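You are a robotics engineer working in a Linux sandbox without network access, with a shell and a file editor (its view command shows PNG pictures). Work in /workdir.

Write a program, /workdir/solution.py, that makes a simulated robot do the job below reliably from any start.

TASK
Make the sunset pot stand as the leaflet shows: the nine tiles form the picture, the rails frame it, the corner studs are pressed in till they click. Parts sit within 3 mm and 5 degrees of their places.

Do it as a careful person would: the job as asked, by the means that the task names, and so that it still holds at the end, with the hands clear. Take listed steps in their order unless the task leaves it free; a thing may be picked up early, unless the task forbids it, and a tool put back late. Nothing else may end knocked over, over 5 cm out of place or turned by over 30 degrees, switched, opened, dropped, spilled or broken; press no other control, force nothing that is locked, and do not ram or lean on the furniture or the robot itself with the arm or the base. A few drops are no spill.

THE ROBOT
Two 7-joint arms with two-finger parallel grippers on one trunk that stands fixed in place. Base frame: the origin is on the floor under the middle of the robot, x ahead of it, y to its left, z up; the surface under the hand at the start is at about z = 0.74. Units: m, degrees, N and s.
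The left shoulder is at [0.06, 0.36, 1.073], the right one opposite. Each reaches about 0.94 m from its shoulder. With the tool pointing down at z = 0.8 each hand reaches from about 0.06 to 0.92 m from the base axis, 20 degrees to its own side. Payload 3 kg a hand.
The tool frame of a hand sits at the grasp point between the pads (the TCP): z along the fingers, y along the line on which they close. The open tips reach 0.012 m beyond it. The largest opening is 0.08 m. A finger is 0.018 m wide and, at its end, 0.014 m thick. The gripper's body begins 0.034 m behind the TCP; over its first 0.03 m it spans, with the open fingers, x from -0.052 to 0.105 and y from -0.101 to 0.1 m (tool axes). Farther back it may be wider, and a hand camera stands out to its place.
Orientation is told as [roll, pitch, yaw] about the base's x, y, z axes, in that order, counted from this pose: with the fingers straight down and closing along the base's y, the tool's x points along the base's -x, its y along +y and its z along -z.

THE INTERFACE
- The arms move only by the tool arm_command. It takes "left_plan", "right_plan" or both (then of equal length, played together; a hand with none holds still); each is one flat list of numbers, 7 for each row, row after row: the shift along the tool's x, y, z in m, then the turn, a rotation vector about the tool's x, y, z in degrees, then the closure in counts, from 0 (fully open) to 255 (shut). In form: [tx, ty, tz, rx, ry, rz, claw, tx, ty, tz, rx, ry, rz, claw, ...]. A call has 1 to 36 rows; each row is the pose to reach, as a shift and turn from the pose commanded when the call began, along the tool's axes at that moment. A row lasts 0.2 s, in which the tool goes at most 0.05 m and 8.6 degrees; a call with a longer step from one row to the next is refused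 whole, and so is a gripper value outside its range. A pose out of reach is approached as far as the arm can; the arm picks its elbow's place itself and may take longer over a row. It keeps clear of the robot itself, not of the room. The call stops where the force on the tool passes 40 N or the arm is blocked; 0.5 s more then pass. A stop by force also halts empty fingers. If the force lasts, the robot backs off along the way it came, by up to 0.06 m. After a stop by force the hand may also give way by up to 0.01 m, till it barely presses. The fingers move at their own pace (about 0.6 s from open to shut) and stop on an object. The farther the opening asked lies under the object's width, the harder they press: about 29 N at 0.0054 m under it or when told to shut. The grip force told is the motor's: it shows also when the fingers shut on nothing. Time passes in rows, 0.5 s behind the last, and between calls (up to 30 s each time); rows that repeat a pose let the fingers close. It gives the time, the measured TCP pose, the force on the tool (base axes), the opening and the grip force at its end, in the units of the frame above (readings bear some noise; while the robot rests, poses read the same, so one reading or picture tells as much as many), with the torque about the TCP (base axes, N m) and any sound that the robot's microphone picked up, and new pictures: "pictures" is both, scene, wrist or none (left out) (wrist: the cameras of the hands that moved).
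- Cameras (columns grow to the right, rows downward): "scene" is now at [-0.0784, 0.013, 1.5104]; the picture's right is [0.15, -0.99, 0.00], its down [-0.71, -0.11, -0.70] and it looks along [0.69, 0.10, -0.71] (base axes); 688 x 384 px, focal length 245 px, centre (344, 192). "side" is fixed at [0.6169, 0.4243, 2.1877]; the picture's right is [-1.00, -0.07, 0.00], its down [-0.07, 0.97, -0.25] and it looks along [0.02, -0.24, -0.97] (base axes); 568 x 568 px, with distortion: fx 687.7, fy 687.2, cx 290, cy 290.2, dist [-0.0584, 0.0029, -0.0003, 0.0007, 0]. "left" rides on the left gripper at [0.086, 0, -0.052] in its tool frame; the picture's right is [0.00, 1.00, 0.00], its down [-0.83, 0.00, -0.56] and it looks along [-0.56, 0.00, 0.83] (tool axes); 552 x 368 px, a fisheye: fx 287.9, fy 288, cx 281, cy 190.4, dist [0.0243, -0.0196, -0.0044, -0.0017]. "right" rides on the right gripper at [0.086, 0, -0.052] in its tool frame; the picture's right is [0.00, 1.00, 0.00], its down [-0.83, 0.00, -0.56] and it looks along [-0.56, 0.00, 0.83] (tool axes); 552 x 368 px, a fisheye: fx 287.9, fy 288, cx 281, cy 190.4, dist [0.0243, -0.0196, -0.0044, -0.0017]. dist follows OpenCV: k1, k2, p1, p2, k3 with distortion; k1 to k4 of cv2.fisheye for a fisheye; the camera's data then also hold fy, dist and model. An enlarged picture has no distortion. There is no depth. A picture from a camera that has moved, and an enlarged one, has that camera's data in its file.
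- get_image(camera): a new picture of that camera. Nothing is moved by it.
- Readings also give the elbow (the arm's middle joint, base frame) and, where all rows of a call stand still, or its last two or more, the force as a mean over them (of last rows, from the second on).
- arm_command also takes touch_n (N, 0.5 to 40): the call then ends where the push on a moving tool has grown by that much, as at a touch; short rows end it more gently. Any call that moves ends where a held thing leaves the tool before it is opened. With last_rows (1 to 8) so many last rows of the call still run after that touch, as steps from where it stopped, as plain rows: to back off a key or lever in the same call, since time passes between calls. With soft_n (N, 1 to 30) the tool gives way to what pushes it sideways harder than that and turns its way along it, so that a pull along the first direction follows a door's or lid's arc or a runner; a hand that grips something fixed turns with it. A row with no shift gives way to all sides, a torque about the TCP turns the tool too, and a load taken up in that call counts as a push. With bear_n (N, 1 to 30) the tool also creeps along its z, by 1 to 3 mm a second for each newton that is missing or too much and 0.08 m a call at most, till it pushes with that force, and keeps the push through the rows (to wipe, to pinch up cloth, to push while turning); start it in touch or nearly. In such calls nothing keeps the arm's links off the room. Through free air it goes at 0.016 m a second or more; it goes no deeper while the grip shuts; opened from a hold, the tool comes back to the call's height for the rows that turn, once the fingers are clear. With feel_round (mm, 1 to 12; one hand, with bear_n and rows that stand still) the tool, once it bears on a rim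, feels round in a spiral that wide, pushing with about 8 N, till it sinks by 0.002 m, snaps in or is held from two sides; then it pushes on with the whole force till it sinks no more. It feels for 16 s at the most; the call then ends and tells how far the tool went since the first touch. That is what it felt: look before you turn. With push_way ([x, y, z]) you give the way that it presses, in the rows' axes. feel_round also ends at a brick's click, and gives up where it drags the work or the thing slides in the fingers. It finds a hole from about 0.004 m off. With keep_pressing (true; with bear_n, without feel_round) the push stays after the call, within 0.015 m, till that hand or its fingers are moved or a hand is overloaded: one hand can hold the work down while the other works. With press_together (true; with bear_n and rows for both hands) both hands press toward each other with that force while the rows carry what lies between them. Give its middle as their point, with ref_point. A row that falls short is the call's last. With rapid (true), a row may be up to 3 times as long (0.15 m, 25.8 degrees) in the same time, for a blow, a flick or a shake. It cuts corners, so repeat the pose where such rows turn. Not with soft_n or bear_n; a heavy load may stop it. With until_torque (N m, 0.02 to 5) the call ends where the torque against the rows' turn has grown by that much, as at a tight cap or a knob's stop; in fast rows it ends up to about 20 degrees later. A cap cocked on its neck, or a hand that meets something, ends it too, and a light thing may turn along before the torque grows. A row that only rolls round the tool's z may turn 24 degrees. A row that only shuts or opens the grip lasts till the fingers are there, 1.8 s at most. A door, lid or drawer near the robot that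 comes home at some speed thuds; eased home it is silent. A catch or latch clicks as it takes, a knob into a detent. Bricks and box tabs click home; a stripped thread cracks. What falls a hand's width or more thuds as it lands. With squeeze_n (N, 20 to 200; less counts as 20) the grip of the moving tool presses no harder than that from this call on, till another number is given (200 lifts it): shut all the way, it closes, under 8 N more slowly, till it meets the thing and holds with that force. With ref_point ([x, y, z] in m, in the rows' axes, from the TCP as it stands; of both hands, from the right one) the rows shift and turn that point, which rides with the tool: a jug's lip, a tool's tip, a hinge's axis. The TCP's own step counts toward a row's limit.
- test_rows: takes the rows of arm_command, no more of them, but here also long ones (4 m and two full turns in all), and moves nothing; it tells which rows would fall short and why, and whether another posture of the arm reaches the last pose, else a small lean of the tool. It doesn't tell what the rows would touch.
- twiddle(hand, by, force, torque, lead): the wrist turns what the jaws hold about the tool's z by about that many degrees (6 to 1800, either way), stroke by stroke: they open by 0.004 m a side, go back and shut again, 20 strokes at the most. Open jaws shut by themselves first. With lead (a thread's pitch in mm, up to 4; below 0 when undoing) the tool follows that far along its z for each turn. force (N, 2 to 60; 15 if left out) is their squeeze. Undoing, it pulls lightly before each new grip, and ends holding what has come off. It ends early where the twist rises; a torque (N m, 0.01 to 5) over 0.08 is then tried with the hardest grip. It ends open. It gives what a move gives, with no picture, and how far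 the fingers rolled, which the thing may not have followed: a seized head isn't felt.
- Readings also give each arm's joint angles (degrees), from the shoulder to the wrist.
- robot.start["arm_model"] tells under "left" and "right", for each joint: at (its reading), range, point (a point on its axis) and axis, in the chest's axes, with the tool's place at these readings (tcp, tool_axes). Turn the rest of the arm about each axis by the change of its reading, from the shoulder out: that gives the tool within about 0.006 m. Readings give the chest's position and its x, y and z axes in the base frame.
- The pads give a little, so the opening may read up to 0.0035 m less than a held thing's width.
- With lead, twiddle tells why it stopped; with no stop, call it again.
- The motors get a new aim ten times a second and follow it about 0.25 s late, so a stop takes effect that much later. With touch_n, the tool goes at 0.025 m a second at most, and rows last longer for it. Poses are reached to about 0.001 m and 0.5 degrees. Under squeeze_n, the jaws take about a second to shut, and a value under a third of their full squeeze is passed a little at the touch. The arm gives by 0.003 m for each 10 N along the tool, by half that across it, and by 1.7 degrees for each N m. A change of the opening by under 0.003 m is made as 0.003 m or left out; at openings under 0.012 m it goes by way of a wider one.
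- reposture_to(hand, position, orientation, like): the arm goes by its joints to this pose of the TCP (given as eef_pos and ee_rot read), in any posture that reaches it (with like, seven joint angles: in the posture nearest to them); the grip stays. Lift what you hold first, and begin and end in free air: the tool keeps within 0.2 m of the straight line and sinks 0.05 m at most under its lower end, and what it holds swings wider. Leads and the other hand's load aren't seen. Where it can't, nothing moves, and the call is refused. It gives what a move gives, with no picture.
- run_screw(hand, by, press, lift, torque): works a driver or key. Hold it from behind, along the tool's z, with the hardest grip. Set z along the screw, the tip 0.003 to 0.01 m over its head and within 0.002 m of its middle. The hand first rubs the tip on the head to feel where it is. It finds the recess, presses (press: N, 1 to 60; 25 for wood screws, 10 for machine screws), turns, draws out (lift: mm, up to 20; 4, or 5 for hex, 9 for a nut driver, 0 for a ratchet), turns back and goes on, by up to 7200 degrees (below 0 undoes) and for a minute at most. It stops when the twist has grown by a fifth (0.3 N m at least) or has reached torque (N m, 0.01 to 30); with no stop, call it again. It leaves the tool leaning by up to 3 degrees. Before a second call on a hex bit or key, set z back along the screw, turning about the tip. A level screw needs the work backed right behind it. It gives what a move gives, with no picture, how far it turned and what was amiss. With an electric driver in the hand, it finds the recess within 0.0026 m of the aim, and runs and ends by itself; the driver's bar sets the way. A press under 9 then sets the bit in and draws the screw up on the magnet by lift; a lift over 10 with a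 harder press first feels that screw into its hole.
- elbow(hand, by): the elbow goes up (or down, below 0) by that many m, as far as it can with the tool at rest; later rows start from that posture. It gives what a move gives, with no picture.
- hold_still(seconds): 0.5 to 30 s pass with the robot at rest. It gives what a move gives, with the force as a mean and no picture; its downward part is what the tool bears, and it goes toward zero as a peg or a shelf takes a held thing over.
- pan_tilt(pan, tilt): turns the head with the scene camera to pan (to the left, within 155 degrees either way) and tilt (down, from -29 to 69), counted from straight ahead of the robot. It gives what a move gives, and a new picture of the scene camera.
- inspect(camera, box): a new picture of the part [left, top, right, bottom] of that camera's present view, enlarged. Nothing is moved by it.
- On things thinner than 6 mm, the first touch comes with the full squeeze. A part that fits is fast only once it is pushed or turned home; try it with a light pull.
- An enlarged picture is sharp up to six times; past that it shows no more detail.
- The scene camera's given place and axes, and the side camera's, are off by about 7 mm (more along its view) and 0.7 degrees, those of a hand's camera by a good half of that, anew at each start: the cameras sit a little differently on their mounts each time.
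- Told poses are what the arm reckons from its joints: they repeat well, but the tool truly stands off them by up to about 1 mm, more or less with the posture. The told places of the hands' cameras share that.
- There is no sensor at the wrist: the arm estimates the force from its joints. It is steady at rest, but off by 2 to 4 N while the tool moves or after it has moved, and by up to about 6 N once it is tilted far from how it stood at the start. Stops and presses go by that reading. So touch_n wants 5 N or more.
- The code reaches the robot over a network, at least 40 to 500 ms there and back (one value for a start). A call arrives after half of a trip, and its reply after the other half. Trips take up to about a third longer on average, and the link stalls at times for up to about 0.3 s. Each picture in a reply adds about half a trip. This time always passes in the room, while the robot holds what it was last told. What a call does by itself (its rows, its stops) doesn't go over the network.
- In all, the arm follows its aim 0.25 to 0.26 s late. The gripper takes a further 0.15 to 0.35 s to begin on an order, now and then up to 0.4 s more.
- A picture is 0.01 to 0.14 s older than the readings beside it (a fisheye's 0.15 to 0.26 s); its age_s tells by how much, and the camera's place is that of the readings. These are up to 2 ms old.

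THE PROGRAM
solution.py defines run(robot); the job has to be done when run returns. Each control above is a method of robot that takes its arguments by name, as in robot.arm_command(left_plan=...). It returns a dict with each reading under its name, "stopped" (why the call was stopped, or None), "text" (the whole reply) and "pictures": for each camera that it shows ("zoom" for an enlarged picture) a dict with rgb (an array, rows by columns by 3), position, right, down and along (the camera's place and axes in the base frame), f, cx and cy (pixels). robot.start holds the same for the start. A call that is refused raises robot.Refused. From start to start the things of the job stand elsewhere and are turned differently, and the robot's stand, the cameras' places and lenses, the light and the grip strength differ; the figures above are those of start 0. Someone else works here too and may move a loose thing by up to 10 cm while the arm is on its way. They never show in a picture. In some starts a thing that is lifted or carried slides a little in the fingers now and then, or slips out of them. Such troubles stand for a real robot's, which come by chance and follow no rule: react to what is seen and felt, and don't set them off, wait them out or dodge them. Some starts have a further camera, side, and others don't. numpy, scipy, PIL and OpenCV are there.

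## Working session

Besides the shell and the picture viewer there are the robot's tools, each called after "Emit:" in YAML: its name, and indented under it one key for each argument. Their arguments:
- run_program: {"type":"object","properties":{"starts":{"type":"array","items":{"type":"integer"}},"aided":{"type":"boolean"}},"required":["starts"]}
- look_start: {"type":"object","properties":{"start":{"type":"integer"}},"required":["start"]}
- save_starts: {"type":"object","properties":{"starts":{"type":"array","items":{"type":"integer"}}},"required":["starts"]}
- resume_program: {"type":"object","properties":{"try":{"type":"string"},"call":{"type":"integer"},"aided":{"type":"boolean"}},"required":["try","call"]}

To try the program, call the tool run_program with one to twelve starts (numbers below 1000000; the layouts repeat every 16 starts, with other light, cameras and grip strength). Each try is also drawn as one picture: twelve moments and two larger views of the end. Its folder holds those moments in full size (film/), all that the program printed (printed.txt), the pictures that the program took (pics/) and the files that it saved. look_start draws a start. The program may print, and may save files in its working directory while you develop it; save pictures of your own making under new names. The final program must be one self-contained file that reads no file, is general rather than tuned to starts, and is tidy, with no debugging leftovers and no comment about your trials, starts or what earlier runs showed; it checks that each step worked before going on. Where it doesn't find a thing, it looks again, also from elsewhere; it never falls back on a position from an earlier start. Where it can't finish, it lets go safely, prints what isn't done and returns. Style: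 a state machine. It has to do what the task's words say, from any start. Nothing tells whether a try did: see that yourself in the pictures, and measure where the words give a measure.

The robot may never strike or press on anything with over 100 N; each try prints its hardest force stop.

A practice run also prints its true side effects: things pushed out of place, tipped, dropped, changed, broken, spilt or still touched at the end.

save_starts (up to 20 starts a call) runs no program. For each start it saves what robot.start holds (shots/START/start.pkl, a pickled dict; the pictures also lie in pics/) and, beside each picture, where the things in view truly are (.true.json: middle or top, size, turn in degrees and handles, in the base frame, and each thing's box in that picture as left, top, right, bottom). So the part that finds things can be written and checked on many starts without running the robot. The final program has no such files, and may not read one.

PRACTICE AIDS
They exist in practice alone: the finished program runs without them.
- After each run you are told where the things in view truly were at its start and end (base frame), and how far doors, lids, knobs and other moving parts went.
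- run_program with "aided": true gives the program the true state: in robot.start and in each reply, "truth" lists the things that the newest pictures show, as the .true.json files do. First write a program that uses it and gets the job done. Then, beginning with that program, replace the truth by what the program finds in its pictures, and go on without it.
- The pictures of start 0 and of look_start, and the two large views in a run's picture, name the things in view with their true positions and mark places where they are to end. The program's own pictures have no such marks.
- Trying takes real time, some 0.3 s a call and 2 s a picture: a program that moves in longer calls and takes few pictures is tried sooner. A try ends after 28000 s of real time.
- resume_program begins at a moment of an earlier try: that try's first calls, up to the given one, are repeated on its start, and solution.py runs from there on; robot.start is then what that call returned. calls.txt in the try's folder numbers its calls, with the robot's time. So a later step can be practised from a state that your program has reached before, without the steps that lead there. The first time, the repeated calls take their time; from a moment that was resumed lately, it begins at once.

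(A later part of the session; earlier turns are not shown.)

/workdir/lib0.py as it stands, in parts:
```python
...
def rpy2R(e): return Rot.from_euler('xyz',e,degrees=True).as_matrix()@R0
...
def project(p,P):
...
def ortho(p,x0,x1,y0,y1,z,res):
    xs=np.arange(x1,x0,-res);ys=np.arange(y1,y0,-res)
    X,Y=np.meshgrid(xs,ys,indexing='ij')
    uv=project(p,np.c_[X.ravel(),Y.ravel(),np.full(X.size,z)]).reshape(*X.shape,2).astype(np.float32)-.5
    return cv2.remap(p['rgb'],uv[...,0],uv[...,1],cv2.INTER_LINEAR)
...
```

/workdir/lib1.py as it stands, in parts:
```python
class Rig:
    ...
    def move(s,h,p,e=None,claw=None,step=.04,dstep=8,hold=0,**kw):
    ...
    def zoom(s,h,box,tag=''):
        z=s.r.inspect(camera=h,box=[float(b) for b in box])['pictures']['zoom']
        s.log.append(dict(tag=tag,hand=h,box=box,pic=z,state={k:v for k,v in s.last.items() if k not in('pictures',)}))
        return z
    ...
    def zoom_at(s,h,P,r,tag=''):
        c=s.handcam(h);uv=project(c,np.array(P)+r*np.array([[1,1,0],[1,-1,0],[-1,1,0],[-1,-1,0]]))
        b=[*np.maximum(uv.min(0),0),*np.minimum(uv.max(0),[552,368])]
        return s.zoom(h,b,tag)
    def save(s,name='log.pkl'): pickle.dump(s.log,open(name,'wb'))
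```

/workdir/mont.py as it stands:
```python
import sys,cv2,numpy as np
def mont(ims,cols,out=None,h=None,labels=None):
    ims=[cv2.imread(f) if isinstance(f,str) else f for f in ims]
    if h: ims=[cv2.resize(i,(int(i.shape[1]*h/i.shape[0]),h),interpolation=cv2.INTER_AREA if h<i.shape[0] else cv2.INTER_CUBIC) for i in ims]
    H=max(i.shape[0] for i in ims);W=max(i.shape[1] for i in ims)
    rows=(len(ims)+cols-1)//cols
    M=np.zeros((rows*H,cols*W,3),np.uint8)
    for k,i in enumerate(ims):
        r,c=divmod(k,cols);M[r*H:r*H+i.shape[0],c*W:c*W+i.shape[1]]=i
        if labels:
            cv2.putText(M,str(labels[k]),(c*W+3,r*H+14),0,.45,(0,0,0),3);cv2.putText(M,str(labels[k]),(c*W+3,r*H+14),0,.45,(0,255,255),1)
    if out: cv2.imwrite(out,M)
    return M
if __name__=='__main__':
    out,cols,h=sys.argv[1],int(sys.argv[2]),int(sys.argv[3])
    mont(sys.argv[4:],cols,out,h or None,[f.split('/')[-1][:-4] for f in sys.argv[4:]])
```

View /workdir/v/m.png

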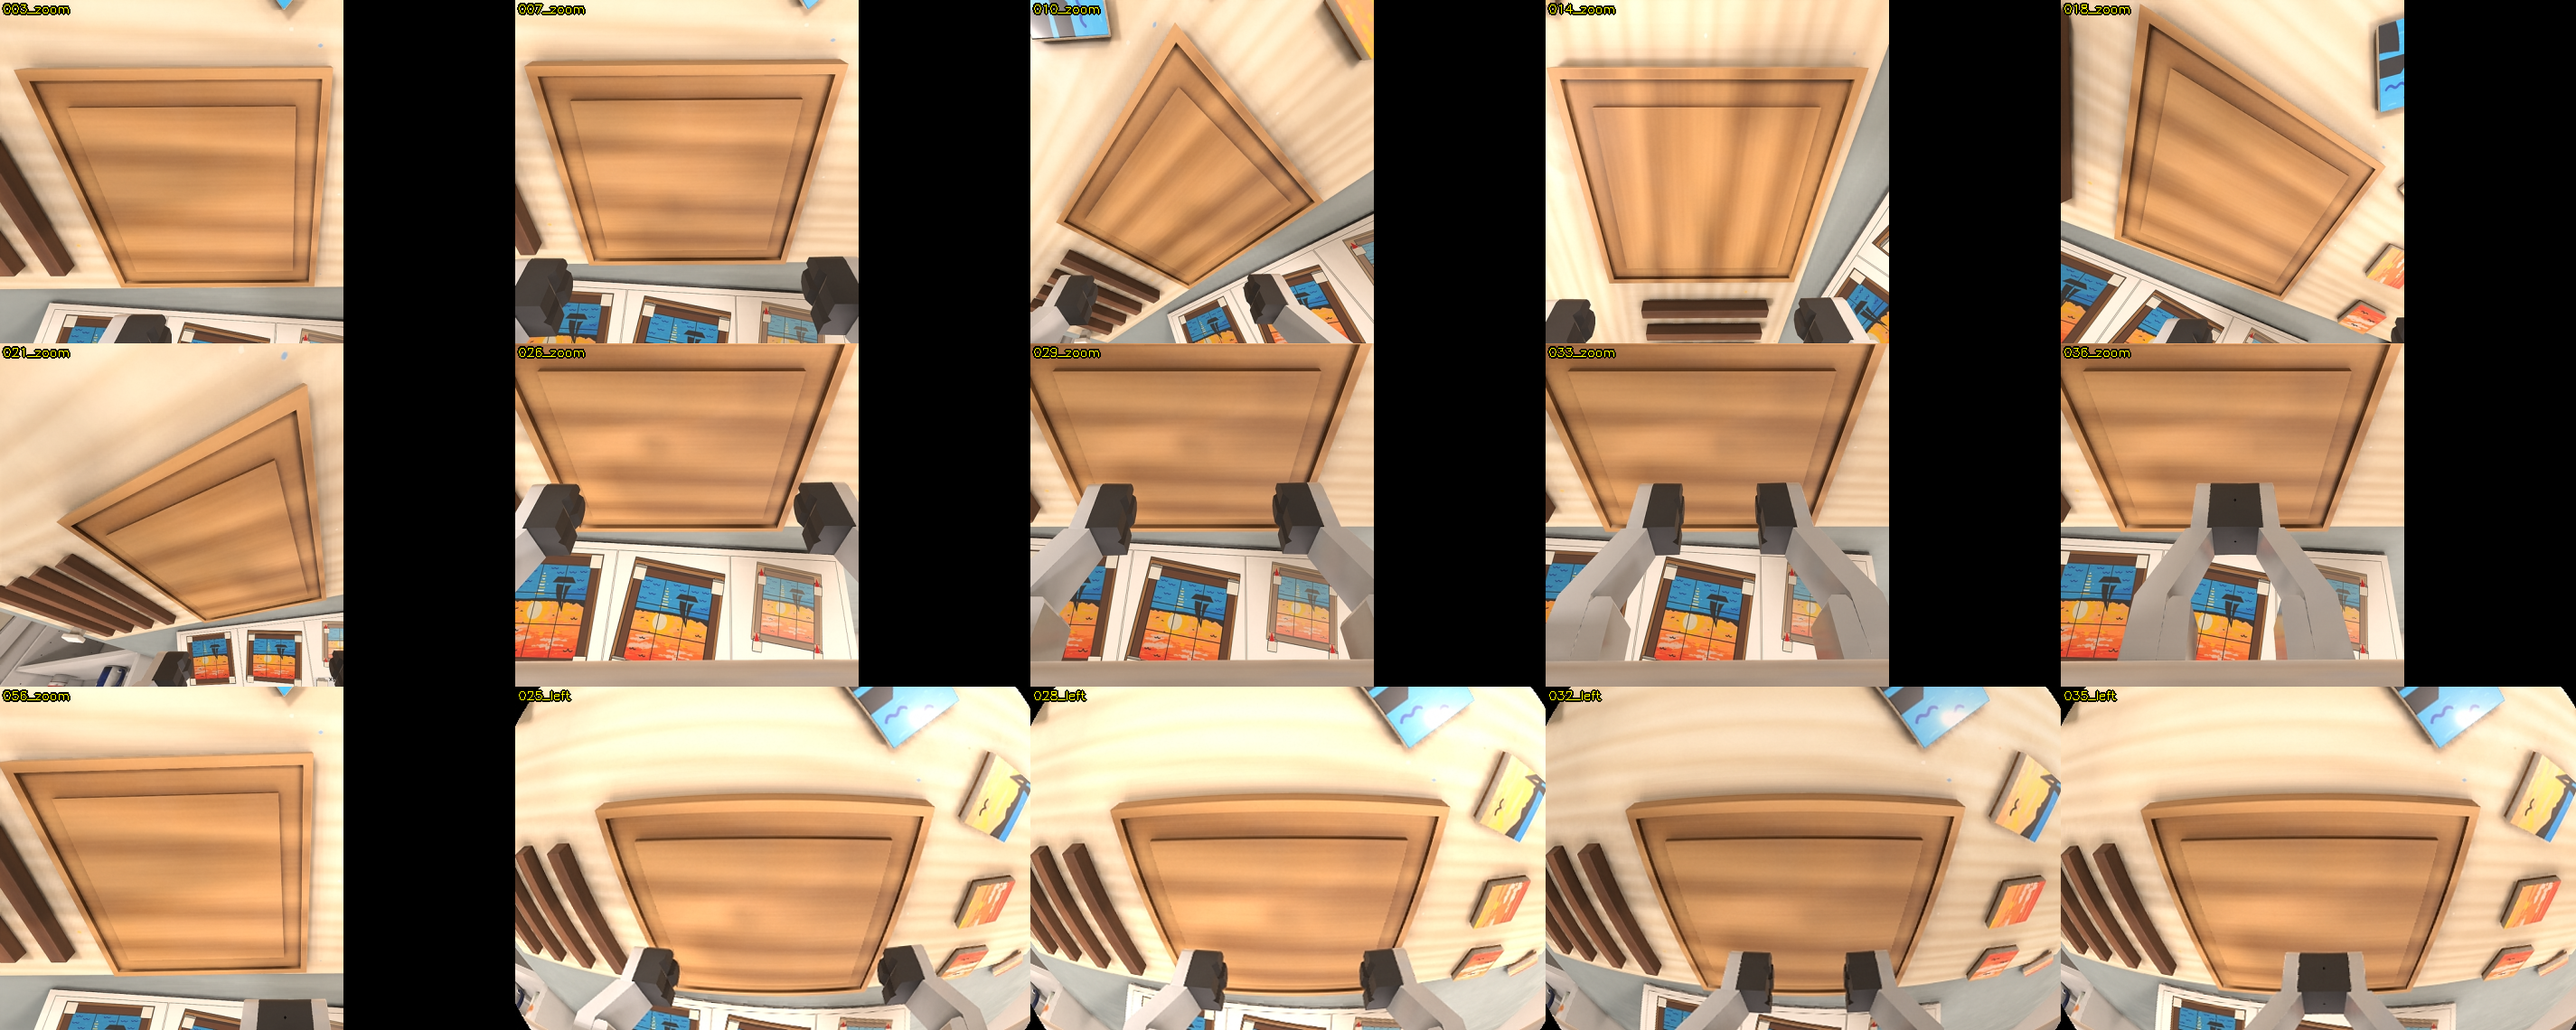

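Emit:
save_starts:
  starts: [16,17,18,19,20,21,22,23,24,25,26,27,28,29,30,31,32,33,34,35]

```text
shots/16: start.pkl, pics/000_scene.true.json, pics/000_right.true.json, pics/000_left.true.json, pics/000_side.true.json
shots/17: start.pkl, pics/000_scene.true.json, pics/000_right.true.json, pics/000_left.true.json, pics/000_side.true.json
shots/18: start.pkl, pics/000_scene.true.json, pics/000_right.true.json, pics/000_left.true.json, pics/000_side.true.json
shots/19: start.pkl, pics/000_scene.true.json, pics/000_right.true.json, pics/000_left.true.json, pics/000_side.true.json
shots/20: start.pkl, pics/000_scene.true.json, pics/000_right.true.json, pics/000_left.true.json, pics/000_side.true.json
shots/21: start.pkl, pics/000_scene.true.json, pics/000_right.true.json, pics/000_left.true.json, pics/000_side.true.json
shots/22: start.pkl, pics/000_scene.true.json, pics/000_right.true.json, pics/000_left.true.json, pics/000_side.true.json
shots/23: start.pkl, pics/000_scene.true.json, pics/000_right.true.json, pics/000_left.true.json, pics/000_side.true.json
shots/24: start.pkl, pics/000_scene.true.json, pics/000_right.true.json, pics/000_left.true.json, pics/000_side.true.json
shots/25: start.pkl, pics/000_scene.true.json, pics/000_right.true.json, pics/000_left.true.json, pics/000_side.true.json
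shots/26: start.pkl, pics/000_scene.true.json, pics/000_right.true.json, pics/000_left.true.json, pics/000_side.true.json
shots/27: start.pkl, pics/000_scene.true.json, pics/000_right.true.json, pics/000_left.true.json, pics/000_side.true.json
shots/28: start.pkl, pics/000_scene.true.json, pics/000_right.true.json, pics/000_left.true.json, pics/000_side.true.json
shots/29: start.pkl, pics/000_scene.true.json, pics/000_right.true.json, pics/000_left.true.json, pics/000_side.true.json
shots/30: start.pkl, pics/000_scene.true.json, pics/000_right.true.json, pics/000_left.true.json, pics/000_side.true.json
shots/31: start.pkl, pics/000_scene.true.json, pics/000_right.true.json, pics/000_left.true.json, pics/000_side.true.json
shots/32: start.pkl, pics/000_scene.true.json, pics/000_right.true.json, pics/000_left.true.json, pics/000_side.true.json
shots/33: start.pkl, pics/000_scene.true.json, pics/000_right.true.json, pics/000_left.true.json, pics/000_side.true.json
shots/34: start.pkl, pics/000_scene.true.json, pics/000_right.true.json, pics/000_left.true.json, pics/000_side.true.json
shots/35: start.pkl, pics/000_scene.true.json, pics/000_right.true.json, pics/000_left.true.json, pics/000_side.true.json
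```

```bash
cd /workdir
python3 -c "
from lib0 import *
from mont import mont
L=[]
for i in range(36):
    s=pickle.load(open(f'shots/{i}/start.pkl','rb'))
    o=[]
    for c in ('scene','left','right'):
        p=s['pictures'][c]
        q=ortho(p,.6,.68,-.1,.2,.75,.003).reshape(-1,3)
        m=np.median(q,0).astype(int);o.append(m)
        if c!='scene':L.append((m[2],i,c,p['rgb']))
    print(i,len(s['pictures']),*o,end=' | ' if i%2==0 else '\n')
L=[l for l in L if l[2]=='right']
L.sort(key=lambda l:l[0]);L=L[:2]+L[-4:]
mont([l[3][...,::-1] for l in L],3,'v/m.png',labels=[l[:3] for l in L])
"; python3 -c "import torch" ; python3 -c "import sklearn"; python3 -c "import mujoco"; pip list 2>/dev/null | head -30
```

```text
0 4 [190 182 159] [241 236 217] [255 255 248] | 1 4 [200 178 148] [249 232 208] [255 252 228]
2 4 [173 158 137] [253 237 209] [254 248 230] | 3 4 [171 164 152] [251 242 223] [233 226 211]
4 4 [206 194 172] [255 254 237] [248 240 217] | 5 4 [179 156 136] [254 235 199] [238 211 174]
6 4 [184 161 138] [254 253 231] [232 219 197] | 7 4 [180 163 136] [216 208 182] [255 254 229]
8 4 [206 182 154] [233 242 225] [254 252 227] | 9 4 [204 183 154] [240 232 211] [230 227 204]
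10 4 [170 160 140] [241 219 189] [217 203 180] | 11 4 [174 156 146] [230 208 195] [236 214 194]
12 4 [207 187 161] [255 255 226] [0 0 0] | 13 4 [184 169 147] [234 218 194] [239 238 217]
14 4 [192 170 144] [254 239 202] [233 228 206] | 15 4 [187 172 152] [223 208 185] [223 221 204]
16 4 [181 172 151] [253 244 217] [254 248 225] | 17 4 [155 138 113] [231 211 175] [254 248 206]
18 4 [177 151 125] [214 198 172] [234 224 195] | 19 4 [181 166 145] [254 244 220] [242 229 209]
20 4 [178 164 142] [254 253 221] [254 254 254] | 21 4 [194 159 135] [239 220 193] [251 239 214]
22 4 [172 146 127] [249 207 177] [254 229 197] | 23 4 [191 175 152] [254 245 218] [255 255 240]
24 4 [191 175 147] [248 230 193] [225 213 183] | 25 4 [196 180 154] [237 227 198] [230 221 192]
26 4 [187 172 144] [254 252 226] [253 249 219] | 27 4 [176 158 145] [237 209 183] [250 233 210]
28 4 [202 185 163] [214 211 193] [219 220 209] | 29 4 [195 172 142] [255 252 221] [255 254 241]
30 4 [190 166 139] [230 227 204] [237 224 200] | 31 4 [182 164 142] [253 248 221] [242 229 204]
32 4 [185 165 139] [233 228 209] [230 220 198] | 33 4 [142 127 106] [221 205 166] [241 234 207]
34 4 [179 168 151] [234 217 188] [254 235 202] | 35 4 [172 156 135] [248 244 222] [254 254 253]Traceback (most recent call last):
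  File "<string>", line 1, in <module>
    import torch
ModuleNotFoundError: No module named 'torch'
Traceback (most recent call last):
  File "<string>", line 1, in <module>
    import sklearn
ModuleNotFoundError: No module named 'sklearn'
```

View /workdir/v/m.png

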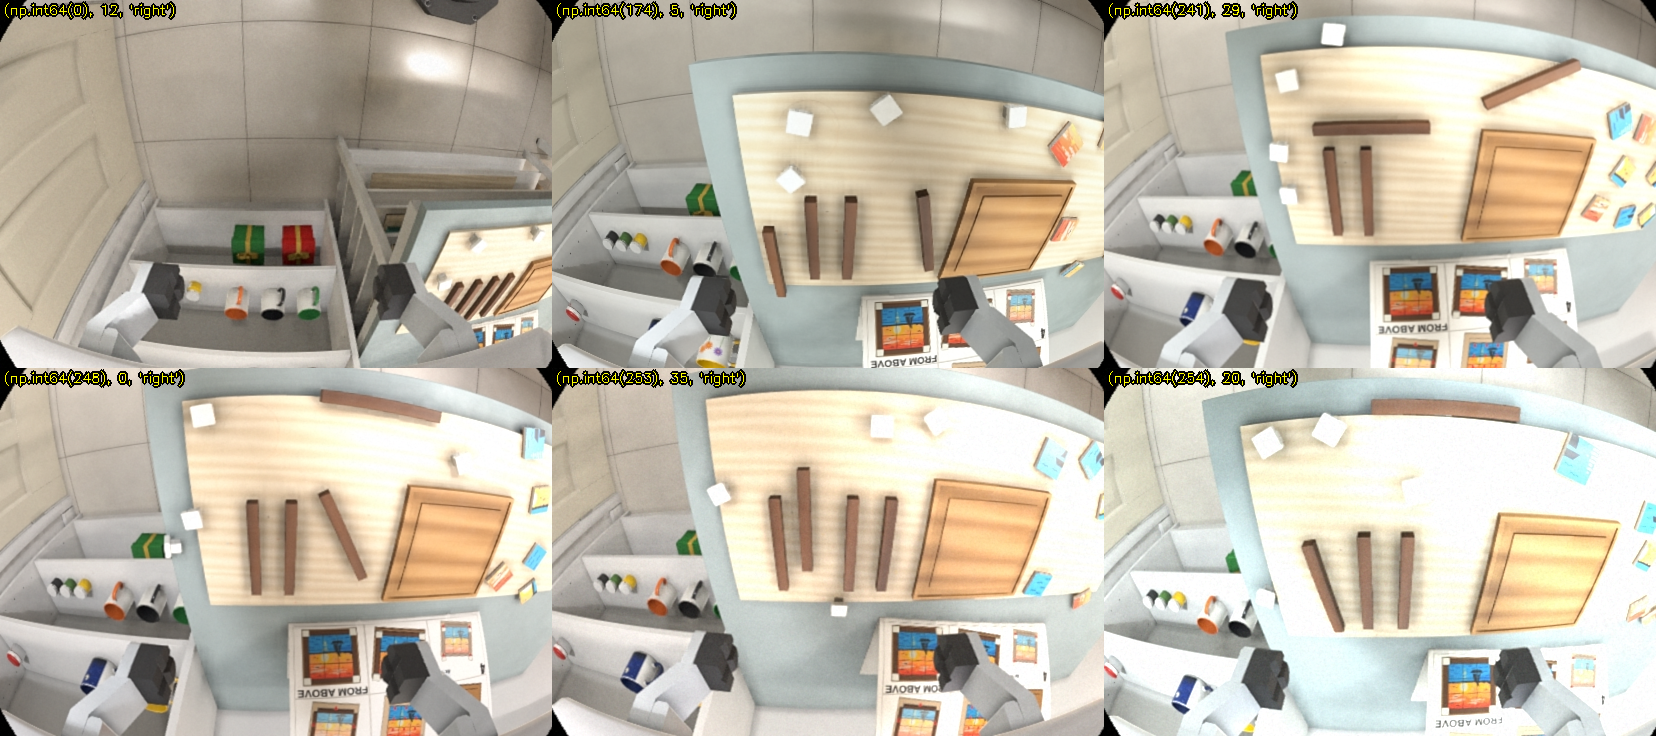

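```bash
cd /workdir; cat > e2.py <<'E'
def run(robot):
    g=Rig(robot)
    try:
        g.move('left',[.45,.15,1.0],[0,0,0],claw=128)
        # right camera level, looking along +y
        Rz=lambda a:Rot.from_euler('z',a,degrees=True).as_matrix()
        R=Rz(90)@rpy2R([0,-55.7,0])
        p=np.array([.45,-.2,1.03])-R@[.0865,0,-.052]
        g.move('right',p,R)
        g.zoom('right',[180,100,380,300],'hand')
        g.zoom('right',[240,120,320,200],'hand')
        g.move('left',[.45,.15,1.0],[0,0,-90])
        g.zoom('right',[180,100,380,300],'hand')
        g.zoom('right',[240,120,320,200],'hand')
        g.move('left',[.45,.15,1.0],[0,0,90])
        g.zoom('right',[180,100,380,300],'hand')
        g.zoom('left',[290,270,390,368],'hand')
        g.move('left',[.42,.48,1.0],[0,0,0],claw=0)
        g.move('right',[.42,-.48,1.0],[0,0,0])
        r=robot.pan_tilt(pan=4,tilt=42);p=r['pictures']['scene'];g.log.append(dict(tag='scene',pic=p))
        for P in [(.75,.42,.75),(.75,.05,.75),(.75,-.25,.75),(1.0,-.05,.83)]:
            u,v=project(p,P)[0];w=344/(6 if P[0]>.9 else 4);hh=w*384/688
            g.zoom('scene',[u-w,v-hh,u+w,v+hh],'sz')
    finally: g.save()
E
cat lib0.py lib1.py e2.py > solution.py
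```

```text
(no output)
```

Emit:
run_program:
  starts: [11]
  aided: true

```text
start 11: the program ran to its end; ended at 21 s after 17 calls; force stops 0; side effects: none; picture: runs/005_start11/film.png
truly, at the start (base frame, m): gull tile middle [0.744, 0.427, 0.745], turned 0.0 degrees; cloud tile middle [0.612, 0.207, 0.755], turned 129.0 degrees; flock tile middle [0.603, -0.048, 0.755], turned -160.0 degrees; shore tile middle [0.59, 0.331, 0.755], turned 10.0 degrees; sail tile middle [0.859, 0.142, 0.755], turned 15.0 degrees; sun tile middle [0.748, 0.115, 0.755], turned -2.0 degrees; bow tile middle [0.75, 0.275, 0.755], turned 103.0 degrees; stern tile middle [0.622, 0.063, 0.755], turned 51.0 degrees; wave tile middle [0.859, 0.233, 0.755], turned 2.0 degrees; frame rail middle [0.928, -0.287, 0.748], turned -86.0 degrees; frame rail middle [0.795, -0.262, 0.758], turned 0.0 degrees; frame rail middle [0.795, -0.314, 0.758], turned 0.0 degrees; frame rail middle [0.756, -0.366, 0.758], turned 0.0 degrees; corner stud middle [0.581, -0.169, 0.763], turned -122.0 degrees; corner stud middle [0.598, -0.34, 0.763], turned -172.0 degrees; corner stud middle [0.582, -0.397, 0.763], turned 128.0 degrees
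truly, at the end (base frame, m): gull tile middle [0.744, 0.427, 0.745], turned 0.0 degrees; cloud tile middle [0.612, 0.207, 0.755], turned 129.0 degrees; flock tile middle [0.603, -0.048, 0.755], turned -160.0 degrees; shore tile middle [0.59, 0.331, 0.755], turned 10.0 degrees; sail tile middle [0.859, 0.142, 0.755], turned 15.0 degrees; sun tile middle [0.748, 0.115, 0.755], turned -2.0 degrees; bow tile middle [0.75, 0.275, 0.755], turned 103.0 degrees; stern tile middle [0.622, 0.063, 0.755], turned 51.0 degrees; wave tile middle [0.859, 0.233, 0.755], turned 2.0 degrees; frame rail middle [0.928, -0.287, 0.748], turned -86.0 degrees; frame rail middle [0.795, -0.262, 0.758], turned 0.0 degrees; frame rail middle [0.795, -0.314, 0.758], turned 0.0 degrees; frame rail middle [0.756, -0.366, 0.758], turned 0.0 degrees; corner stud middle [0.581, -0.169, 0.763], turned -122.0 degrees; corner stud middle [0.598, -0.34, 0.763], turned -172.0 degrees; corner stud middle [0.582, -0.397, 0.763], turned 128.0 degrees
1.8 left to [0.45 0.15 1.  ] err mm [-0.3  0.2 -0.1] deg [ 0.1 -0.2  0. ] F [1.4, 1.3, 2.1] gap 0.0401 0.0 q [ 16 -13  12 144   3  48  26]  
4.9 right to [ 0.45   -0.1083  1.0722] err mm [0.2 0.7 0.7] deg [ 0.  -0.1  0.1] F [-0.9, -0.1, -0.7] gap 0.08 0.1 q [  40  -20  -20  148   66   50 -115]  
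8.1 left to [0.45 0.15 1.  ] err mm [-0.3  0.2  0.4] deg [0.1 0.1 0.2] F [1.6, 0.3, 1.2] gap 0.0401 0.0 q [ 26 -12   3 144   1  49 -62]  
13.5 left to [0.45 0.15 1.  ] err mm [ 0.4 -0.1  0.3] deg [-0.1 -0.3  0.1] F [0.7, 1.0, -0.7] gap 0.0401 0.1 q [  6 -14  22 144   7  48 113]  
16.6 left to [0.42 0.48 1.  ] err mm [ 0.8  0.1 -0.4] deg [-0.3  0.3 -0.2] F [0.5, 0.8, -0.6] gap 0.08 0.0 q [  2 -25 -22 154 -11  50 -10]  
19.8 right to [ 0.42 -0.48  1.  ] err mm [-1.  -0.7 -0.2] deg [ 0.1 -0.1 -0.2] F [0.1, 1.8, -0.4] gap 0.08 0.1 q [-21 -24   2 155   1  49 -20]
```

```bash
cd /workdir; D=$(ls -d runs/* | tail -1); python3 -c "
from lib0 import *
from mont import mont
L=pickle.load(open('$D/log.pkl','rb'))
ims=[]
for l in L[:6]:
    p=l['pic'];im=p['rgb'][...,::-1].copy();s=l['state']
    T=np.array(s['left_eef_pos'])
    if l['hand']=='right':
      for x in np.arange(-.12,.121,.02):
        for z in np.arange(-.02,.15,.02):
            u=project(p,T+[x,0,z])[0];cv2.circle(im,tuple(int(a) for a in u),3 if abs(x)+abs(z)<1e-6 else 1,(0,0,255),-1)
    ims.append(im[::-1,::-1])
mont(ims,3,'v/m.png')
mont([l['pic']['rgb'][...,::-1] for l in L[6:]],2,'v/m2.png')
print([l['pic']['f'] for l in L])
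"
```

```text
[727.2, 1938.7, 727.2, 1938.7, 727.2, 1193.0, 301.3, 1205.0, 1205.0, 1205.0, 1807.6]
```

View /workdir/v/m.png

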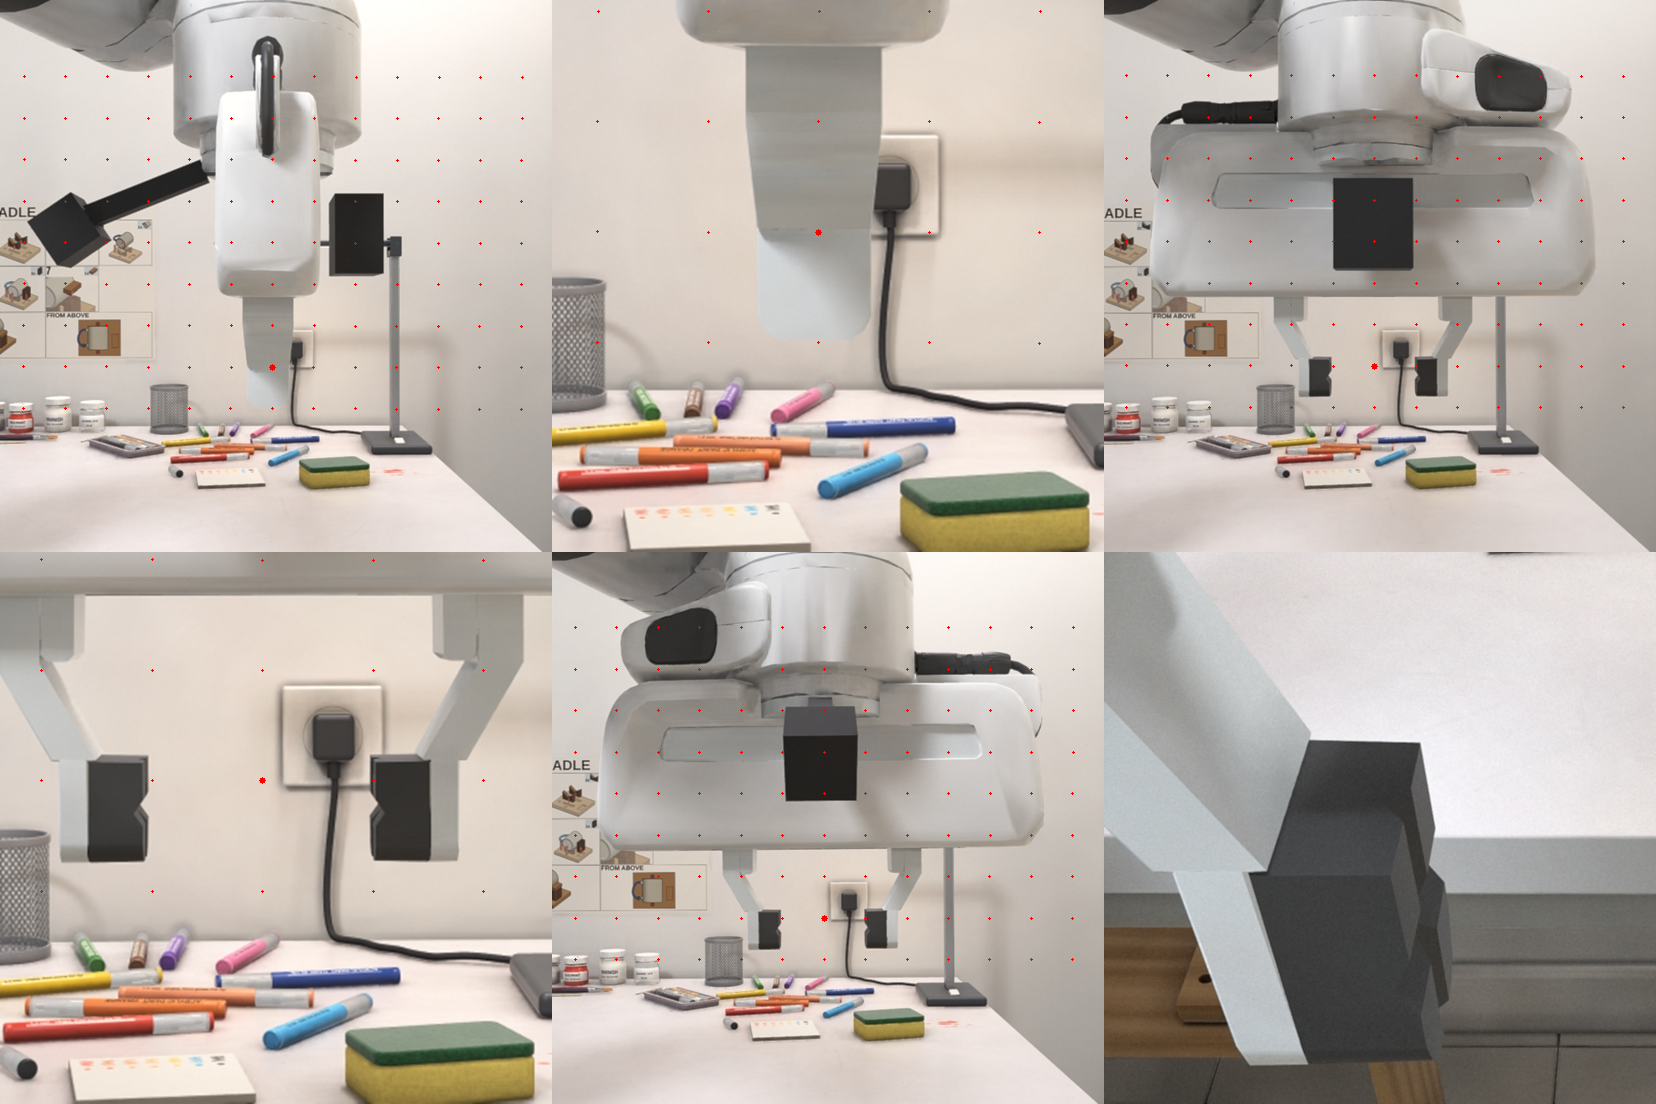

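View /workdir/v/m2.png

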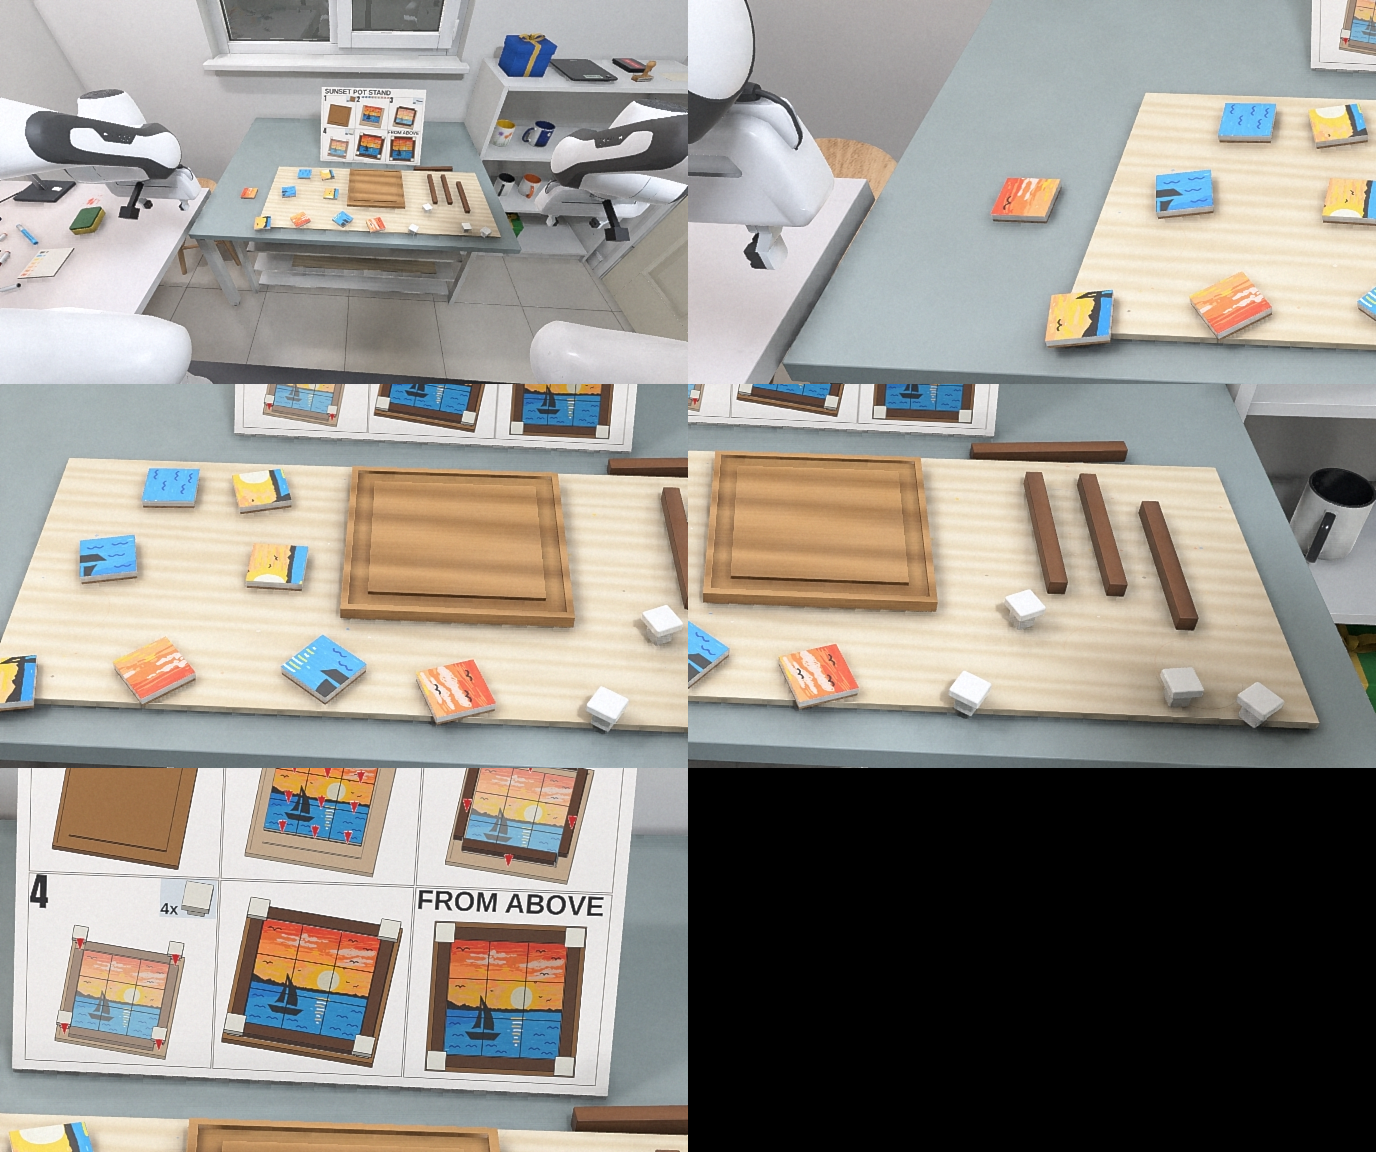

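```bash
cd /workdir
cat > e3.py <<'E'
def run(robot):
    g=Rig(robot)
    import io,contextlib
    try:
      with contextlib.redirect_stdout(open('out.txt','w')):
        g.move('left',[.42,.48,1.0],[0,0,0],claw=0)
        g.move('right',[.42,-.48,1.0],[0,0,0])
        r=robot.pan_tilt(pan=4,tilt=42);p=r['pictures']['scene'];g.log.append(dict(tag='scene',pic=p))
        o=ortho(p,.5,.95,-.5,.65,.762,.0025)
        hsv=cv2.cvtColor(o,cv2.COLOR_RGB2HSV)
        m=((hsv[...,1]>100)&(hsv[...,0]<24)&(hsv[...,0]>6)).astype(np.uint8)
        m=cv2.morphologyEx(m,cv2.MORPH_OPEN,np.ones((41,41)))
        n,l,st,c=cv2.connectedComponentsWithStats(m)
        k=1+np.argmax(st[1:,4]);by=.65-c[k][0]*.0025
        for P,f in [((.72,by+.38,.75),1300),((.72,by+.05,.75),1300),((.72,by-.28,.75),1300),((1.02,by-.03,.85),1400),((.795,by,.76),6*p['f'])]:
            u,v=project(p,P)[0];w=344*p['f']/f;hh=w*384/688
            g.zoom('scene',[u-w,v-hh,u+w,v+hh],'sz')
        B=np.array([.795,by,.76])
        for h,sg in (('left',1),('right',-1)):
            g.move(h,[.62,by+sg*.08,.95],[0,0,0])
            g.zoom(h,[130,230,430,368],'fing')
            g.move(h,None,None,claw=160)
            g.zoom(h,[200,250,360,350],'fing')
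            g.claw[h]=0
            for p,e in [([.70,by+sg*.08,.94],[0,0,0]),([.75,by+sg*.10,.92],[0,0,-sg*80]),([.72,by+sg*.12,.94],[0,0,-sg*140]),([.78,by+sg*.08,.88],[0,-22,-sg*20]),([.74,by+sg*.12,.94],[0,0,sg*50])]:
                r=g.move(h,p,e)
                g.zoom_at(h,B,.11,'base')
            g.move(h,[.42,sg*.48,1.0],[0,0,0])
    finally: g.save()
E
cat lib0.py lib1.py e3.py > solution.py
```

```text
(no output)
```

Emit:
run_program:
  starts: [0,1,2,35]
  aided: true

```text
start 0: the program ran to its end; ended at 54 s after 38 calls; force stops 0; side effects: none; picture: runs/006_start0/film.png
truly, at the start (base frame, m): gull tile middle [0.751, 0.475, 0.751], turned 60.0 degrees; cloud tile middle [0.61, 0.337, 0.755], turned 31.0 degrees; flock tile middle [0.854, 0.205, 0.755], turned -35.0 degrees; shore tile middle [0.599, 0.459, 0.753], turned 146.0 degrees; sail tile middle [0.9, 0.333, 0.755], turned -139.0 degrees; sun tile middle [0.682, 0.237, 0.755], turned 103.0 degrees; bow tile middle [0.84, 0.462, 0.752], turned -4.0 degrees; stern tile middle [0.587, 0.176, 0.755], turned 12.0 degrees; wave tile middle [0.806, 0.294, 0.755], turned -19.0 degrees; frame rail middle [0.583, -0.104, 0.758], turned 87.0 degrees; frame rail middle [0.773, -0.135, 0.758], turned 28.0 degrees; frame rail middle [0.795, -0.214, 0.758], turned 0.0 degrees; frame rail middle [0.795, -0.266, 0.758], turned 0.0 degrees; corner stud middle [0.599, -0.319, 0.763], turned 96.0 degrees; corner stud middle [0.789, -0.392, 0.751], turned 173.0 degrees; corner stud middle [0.735, -0.347, 0.763], turned 97.0 degrees
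truly, at the end (base frame, m): gull tile middle [0.751, 0.475, 0.751], turned 60.0 degrees; cloud tile middle [0.61, 0.337, 0.755], turned 31.0 degrees; flock tile middle [0.854, 0.205, 0.755], turned -35.0 degrees; shore tile middle [0.599, 0.459, 0.753], turned 146.0 degrees; sail tile middle [0.9, 0.333, 0.755], turned -139.0 degrees; sun tile middle [0.682, 0.237, 0.755], turned 103.0 degrees; bow tile middle [0.84, 0.462, 0.752], turned -4.0 degrees; stern tile middle [0.587, 0.176, 0.755], turned 12.0 degrees; wave tile middle [0.806, 0.294, 0.755], turned -19.0 degrees; frame rail middle [0.583, -0.104, 0.758], turned 87.0 degrees; frame rail middle [0.773, -0.135, 0.758], turned 28.0 degrees; frame rail middle [0.795, -0.214, 0.758], turned 0.0 degrees; frame rail middle [0.795, -0.266, 0.758], turned 0.0 degrees; corner stud middle [0.599, -0.319, 0.763], turned 96.0 degrees; corner stud middle [0.789, -0.392, 0.751], turned 173.0 degrees; corner stud middle [0.735, -0.347, 0.763], turned 97.0 degrees

start 1: the program ran to its end; ended at 59 s after 38 calls; force stops 0; side effects: none; picture: runs/006_start1/film.png
truly, at the start (base frame, m): gull tile middle [0.876, 0.521, 0.755], turned -9.0 degrees; cloud tile middle [0.776, 0.581, 0.75], turned -119.0 degrees; flock tile middle [0.84, 0.315, 0.755], turned -88.0 degrees; shore tile middle [0.782, 0.431, 0.755], turned 172.0 degrees; sail tile middle [0.639, 0.562, 0.752], turned 74.0 degrees; sun tile middle [0.664, 0.472, 0.755], turned 80.0 degrees; bow tile middle [0.694, 0.392, 0.755], turned 102.0 degrees; stern tile middle [0.626, 0.307, 0.755], turned -104.0 degrees; wave tile middle [0.906, 0.399, 0.755], turned -1.0 degrees; frame rail middle [0.61, 0.169, 0.758], turned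 -91.0 degrees; frame rail middle [0.795, -0.062, 0.758], turned 0.0 degrees; frame rail middle [0.795, -0.114, 0.758], turned 0.0 degrees; frame rail middle [0.795, -0.166, 0.758], turned 0.0 degrees; corner stud middle [0.552, -0.1, 0.751], turned 174.0 degrees; corner stud middle [0.601, 0.058, 0.763], turned 117.0 degrees; corner stud middle [0.6, -0.001, 0.763], turned 45.0 degrees
truly, at the end (base frame, m): gull tile middle [0.876, 0.521, 0.755], turned -9.0 degrees; cloud tile middle [0.776, 0.581, 0.75], turned -119.0 degrees; flock tile middle [0.84, 0.315, 0.755], turned -88.0 degrees; shore tile middle [0.782, 0.431, 0.755], turned 172.0 degrees; sail tile middle [0.639, 0.562, 0.752], turned 74.0 degrees; sun tile middle [0.664, 0.472, 0.755], turned 80.0 degrees; bow tile middle [0.694, 0.392, 0.755], turned 102.0 degrees; stern tile middle [0.626, 0.307, 0.755], turned -104.0 degrees; wave tile middle [0.906, 0.399, 0.755], turned -1.0 degrees; frame rail middle [0.61, 0.169, 0.758], turned -91.0 degrees; frame rail middle [0.795, -0.062, 0.758], turned 0.0 degrees; frame rail middle [0.795, -0.114, 0.758], turned 0.0 degrees; frame rail middle [0.795, -0.166, 0.758], turned 0.0 degrees; corner stud middle [0.552, -0.1, 0.751], turned 174.0 degrees; corner stud middle [0.601, 0.058, 0.763], turned 117.0 degrees; corner stud middle [0.6, -0.001, 0.763], turned 45.0 degrees

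start 2: the program ran to its end; ended at 62 s after 38 calls; force stops 0; side effects: none; picture: runs/006_start2/film.png
truly, at the start (base frame, m): gull tile middle [0.689, 0.366, 0.752], turned 161.0 degrees; cloud tile middle [0.581, 0.23, 0.755], turned -84.0 degrees; flock tile middle [0.576, 0.135, 0.754], turned -30.0 degrees; shore tile middle [0.684, 0.211, 0.755], turned -16.0 degrees; sail tile middle [0.912, 0.276, 0.754], turned -115.0 degrees; sun tile middle [0.614, 0.301, 0.755], turned 172.0 degrees; bow tile middle [0.8, 0.227, 0.755], turned 160.0 degrees; stern tile middle [0.656, 0.115, 0.755], turned -90.0 degrees; wave tile middle [0.791, 0.438, 0.745], turned 171.0 degrees; frame rail middle [0.846, -0.438, 0.758], turned 157.0 degrees; frame rail middle [0.73, -0.226, 0.758], turned 147.0 degrees; frame rail middle [0.795, -0.314, 0.758], turned 0.0 degrees; frame rail middle [0.795, -0.366, 0.758], turned 0.0 degrees; corner stud middle [0.603, -0.294, 0.763], turned 149.0 degrees; corner stud middle [0.616, -0.142, 0.763], turned 36.0 degrees; corner stud middle [0.589, 0.015, 0.763], turned 104.0 degrees
truly, at the end (base frame, m): gull tile middle [0.689, 0.366, 0.752], turned 161.0 degrees; cloud tile middle [0.581, 0.23, 0.755], turned -84.0 degrees; flock tile middle [0.576, 0.135, 0.754], turned -30.0 degrees; shore tile middle [0.684, 0.211, 0.755], turned -16.0 degrees; sail tile middle [0.912, 0.276, 0.754], turned -115.0 degrees; sun tile middle [0.614, 0.301, 0.755], turned 172.0 degrees; bow tile middle [0.8, 0.227, 0.755], turned 160.0 degrees; stern tile middle [0.656, 0.115, 0.755], turned -90.0 degrees; wave tile middle [0.791, 0.438, 0.745], turned 171.0 degrees; frame rail middle [0.846, -0.438,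 0.758], turned 157.0 degrees; frame rail middle [0.73, -0.226, 0.758], turned 147.0 degrees; frame rail middle [0.795, -0.314, 0.758], turned 0.0 degrees; frame rail middle [0.795, -0.366, 0.758], turned 0.0 degrees; corner stud middle [0.603, -0.294, 0.763], turned 149.0 degrees; corner stud middle [0.616, -0.142, 0.763], turned 36.0 degrees; corner stud middle [0.589, 0.015, 0.763], turned 104.0 degrees

start 35: the program ran to its end; ended at 56 s after 38 calls; force stops 0; side effects: none; picture: runs/006_start35/film.png
truly, at the start (base frame, m): gull tile middle [0.929, 0.398, 0.752], turned -144.0 degrees; cloud tile middle [0.592, 0.329, 0.755], turned 171.0 degrees; flock tile middle [0.698, 0.479, 0.745], turned 83.0 degrees; shore tile middle [0.62, 0.413, 0.755], turned -67.0 degrees; sail tile middle [0.783, 0.488, 0.745], turned -72.0 degrees; sun tile middle [0.692, 0.329, 0.755], turned 102.0 degrees; bow tile middle [0.633, 0.139, 0.755], turned 75.0 degrees; stern tile middle [0.617, 0.241, 0.755], turned -36.0 degrees; wave tile middle [0.873, 0.211, 0.755], turned 81.0 degrees; frame rail middle [0.795, -0.11, 0.758], turned 0.0 degrees; frame rail middle [0.795, -0.162, 0.758], turned 0.0 degrees; frame rail middle [0.756, -0.226, 0.758], turned -180.0 degrees; frame rail middle [0.795, -0.266, 0.758], turned 0.0 degrees; corner stud middle [0.704, -0.338, 0.763], turned -69.0 degrees; corner stud middle [0.62, -0.133, 0.763], turned 1.0 degrees; corner stud middle [0.608, -0.066, 0.763], turned -50.0 degrees
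truly, at the end (base frame, m): gull tile middle [0.929, 0.398, 0.752], turned -144.0 degrees; cloud tile middle [0.592, 0.329, 0.755], turned 171.0 degrees; flock tile middle [0.698, 0.479, 0.745], turned 83.0 degrees; shore tile middle [0.62, 0.413, 0.755], turned -67.0 degrees; sail tile middle [0.783, 0.488, 0.745], turned -72.0 degrees; sun tile middle [0.692, 0.329, 0.755], turned 102.0 degrees; bow tile middle [0.633, 0.139, 0.755], turned 75.0 degrees; stern tile middle [0.617, 0.241, 0.755], turned -36.0 degrees; wave tile middle [0.873, 0.211, 0.755], turned 81.0 degrees; frame rail middle [0.795, -0.11, 0.758], turned 0.0 degrees; frame rail middle [0.795, -0.162, 0.758], turned 0.0 degrees; frame rail middle [0.756, -0.226, 0.758], turned -180.0 degrees; frame rail middle [0.795, -0.266, 0.758], turned 0.0 degrees; corner stud middle [0.704, -0.338, 0.763], turned -69.0 degrees; corner stud middle [0.62, -0.133, 0.763], turned 1.0 degrees; corner stud middle [0.608, -0.066, 0.763], turned -50.0 degrees
```

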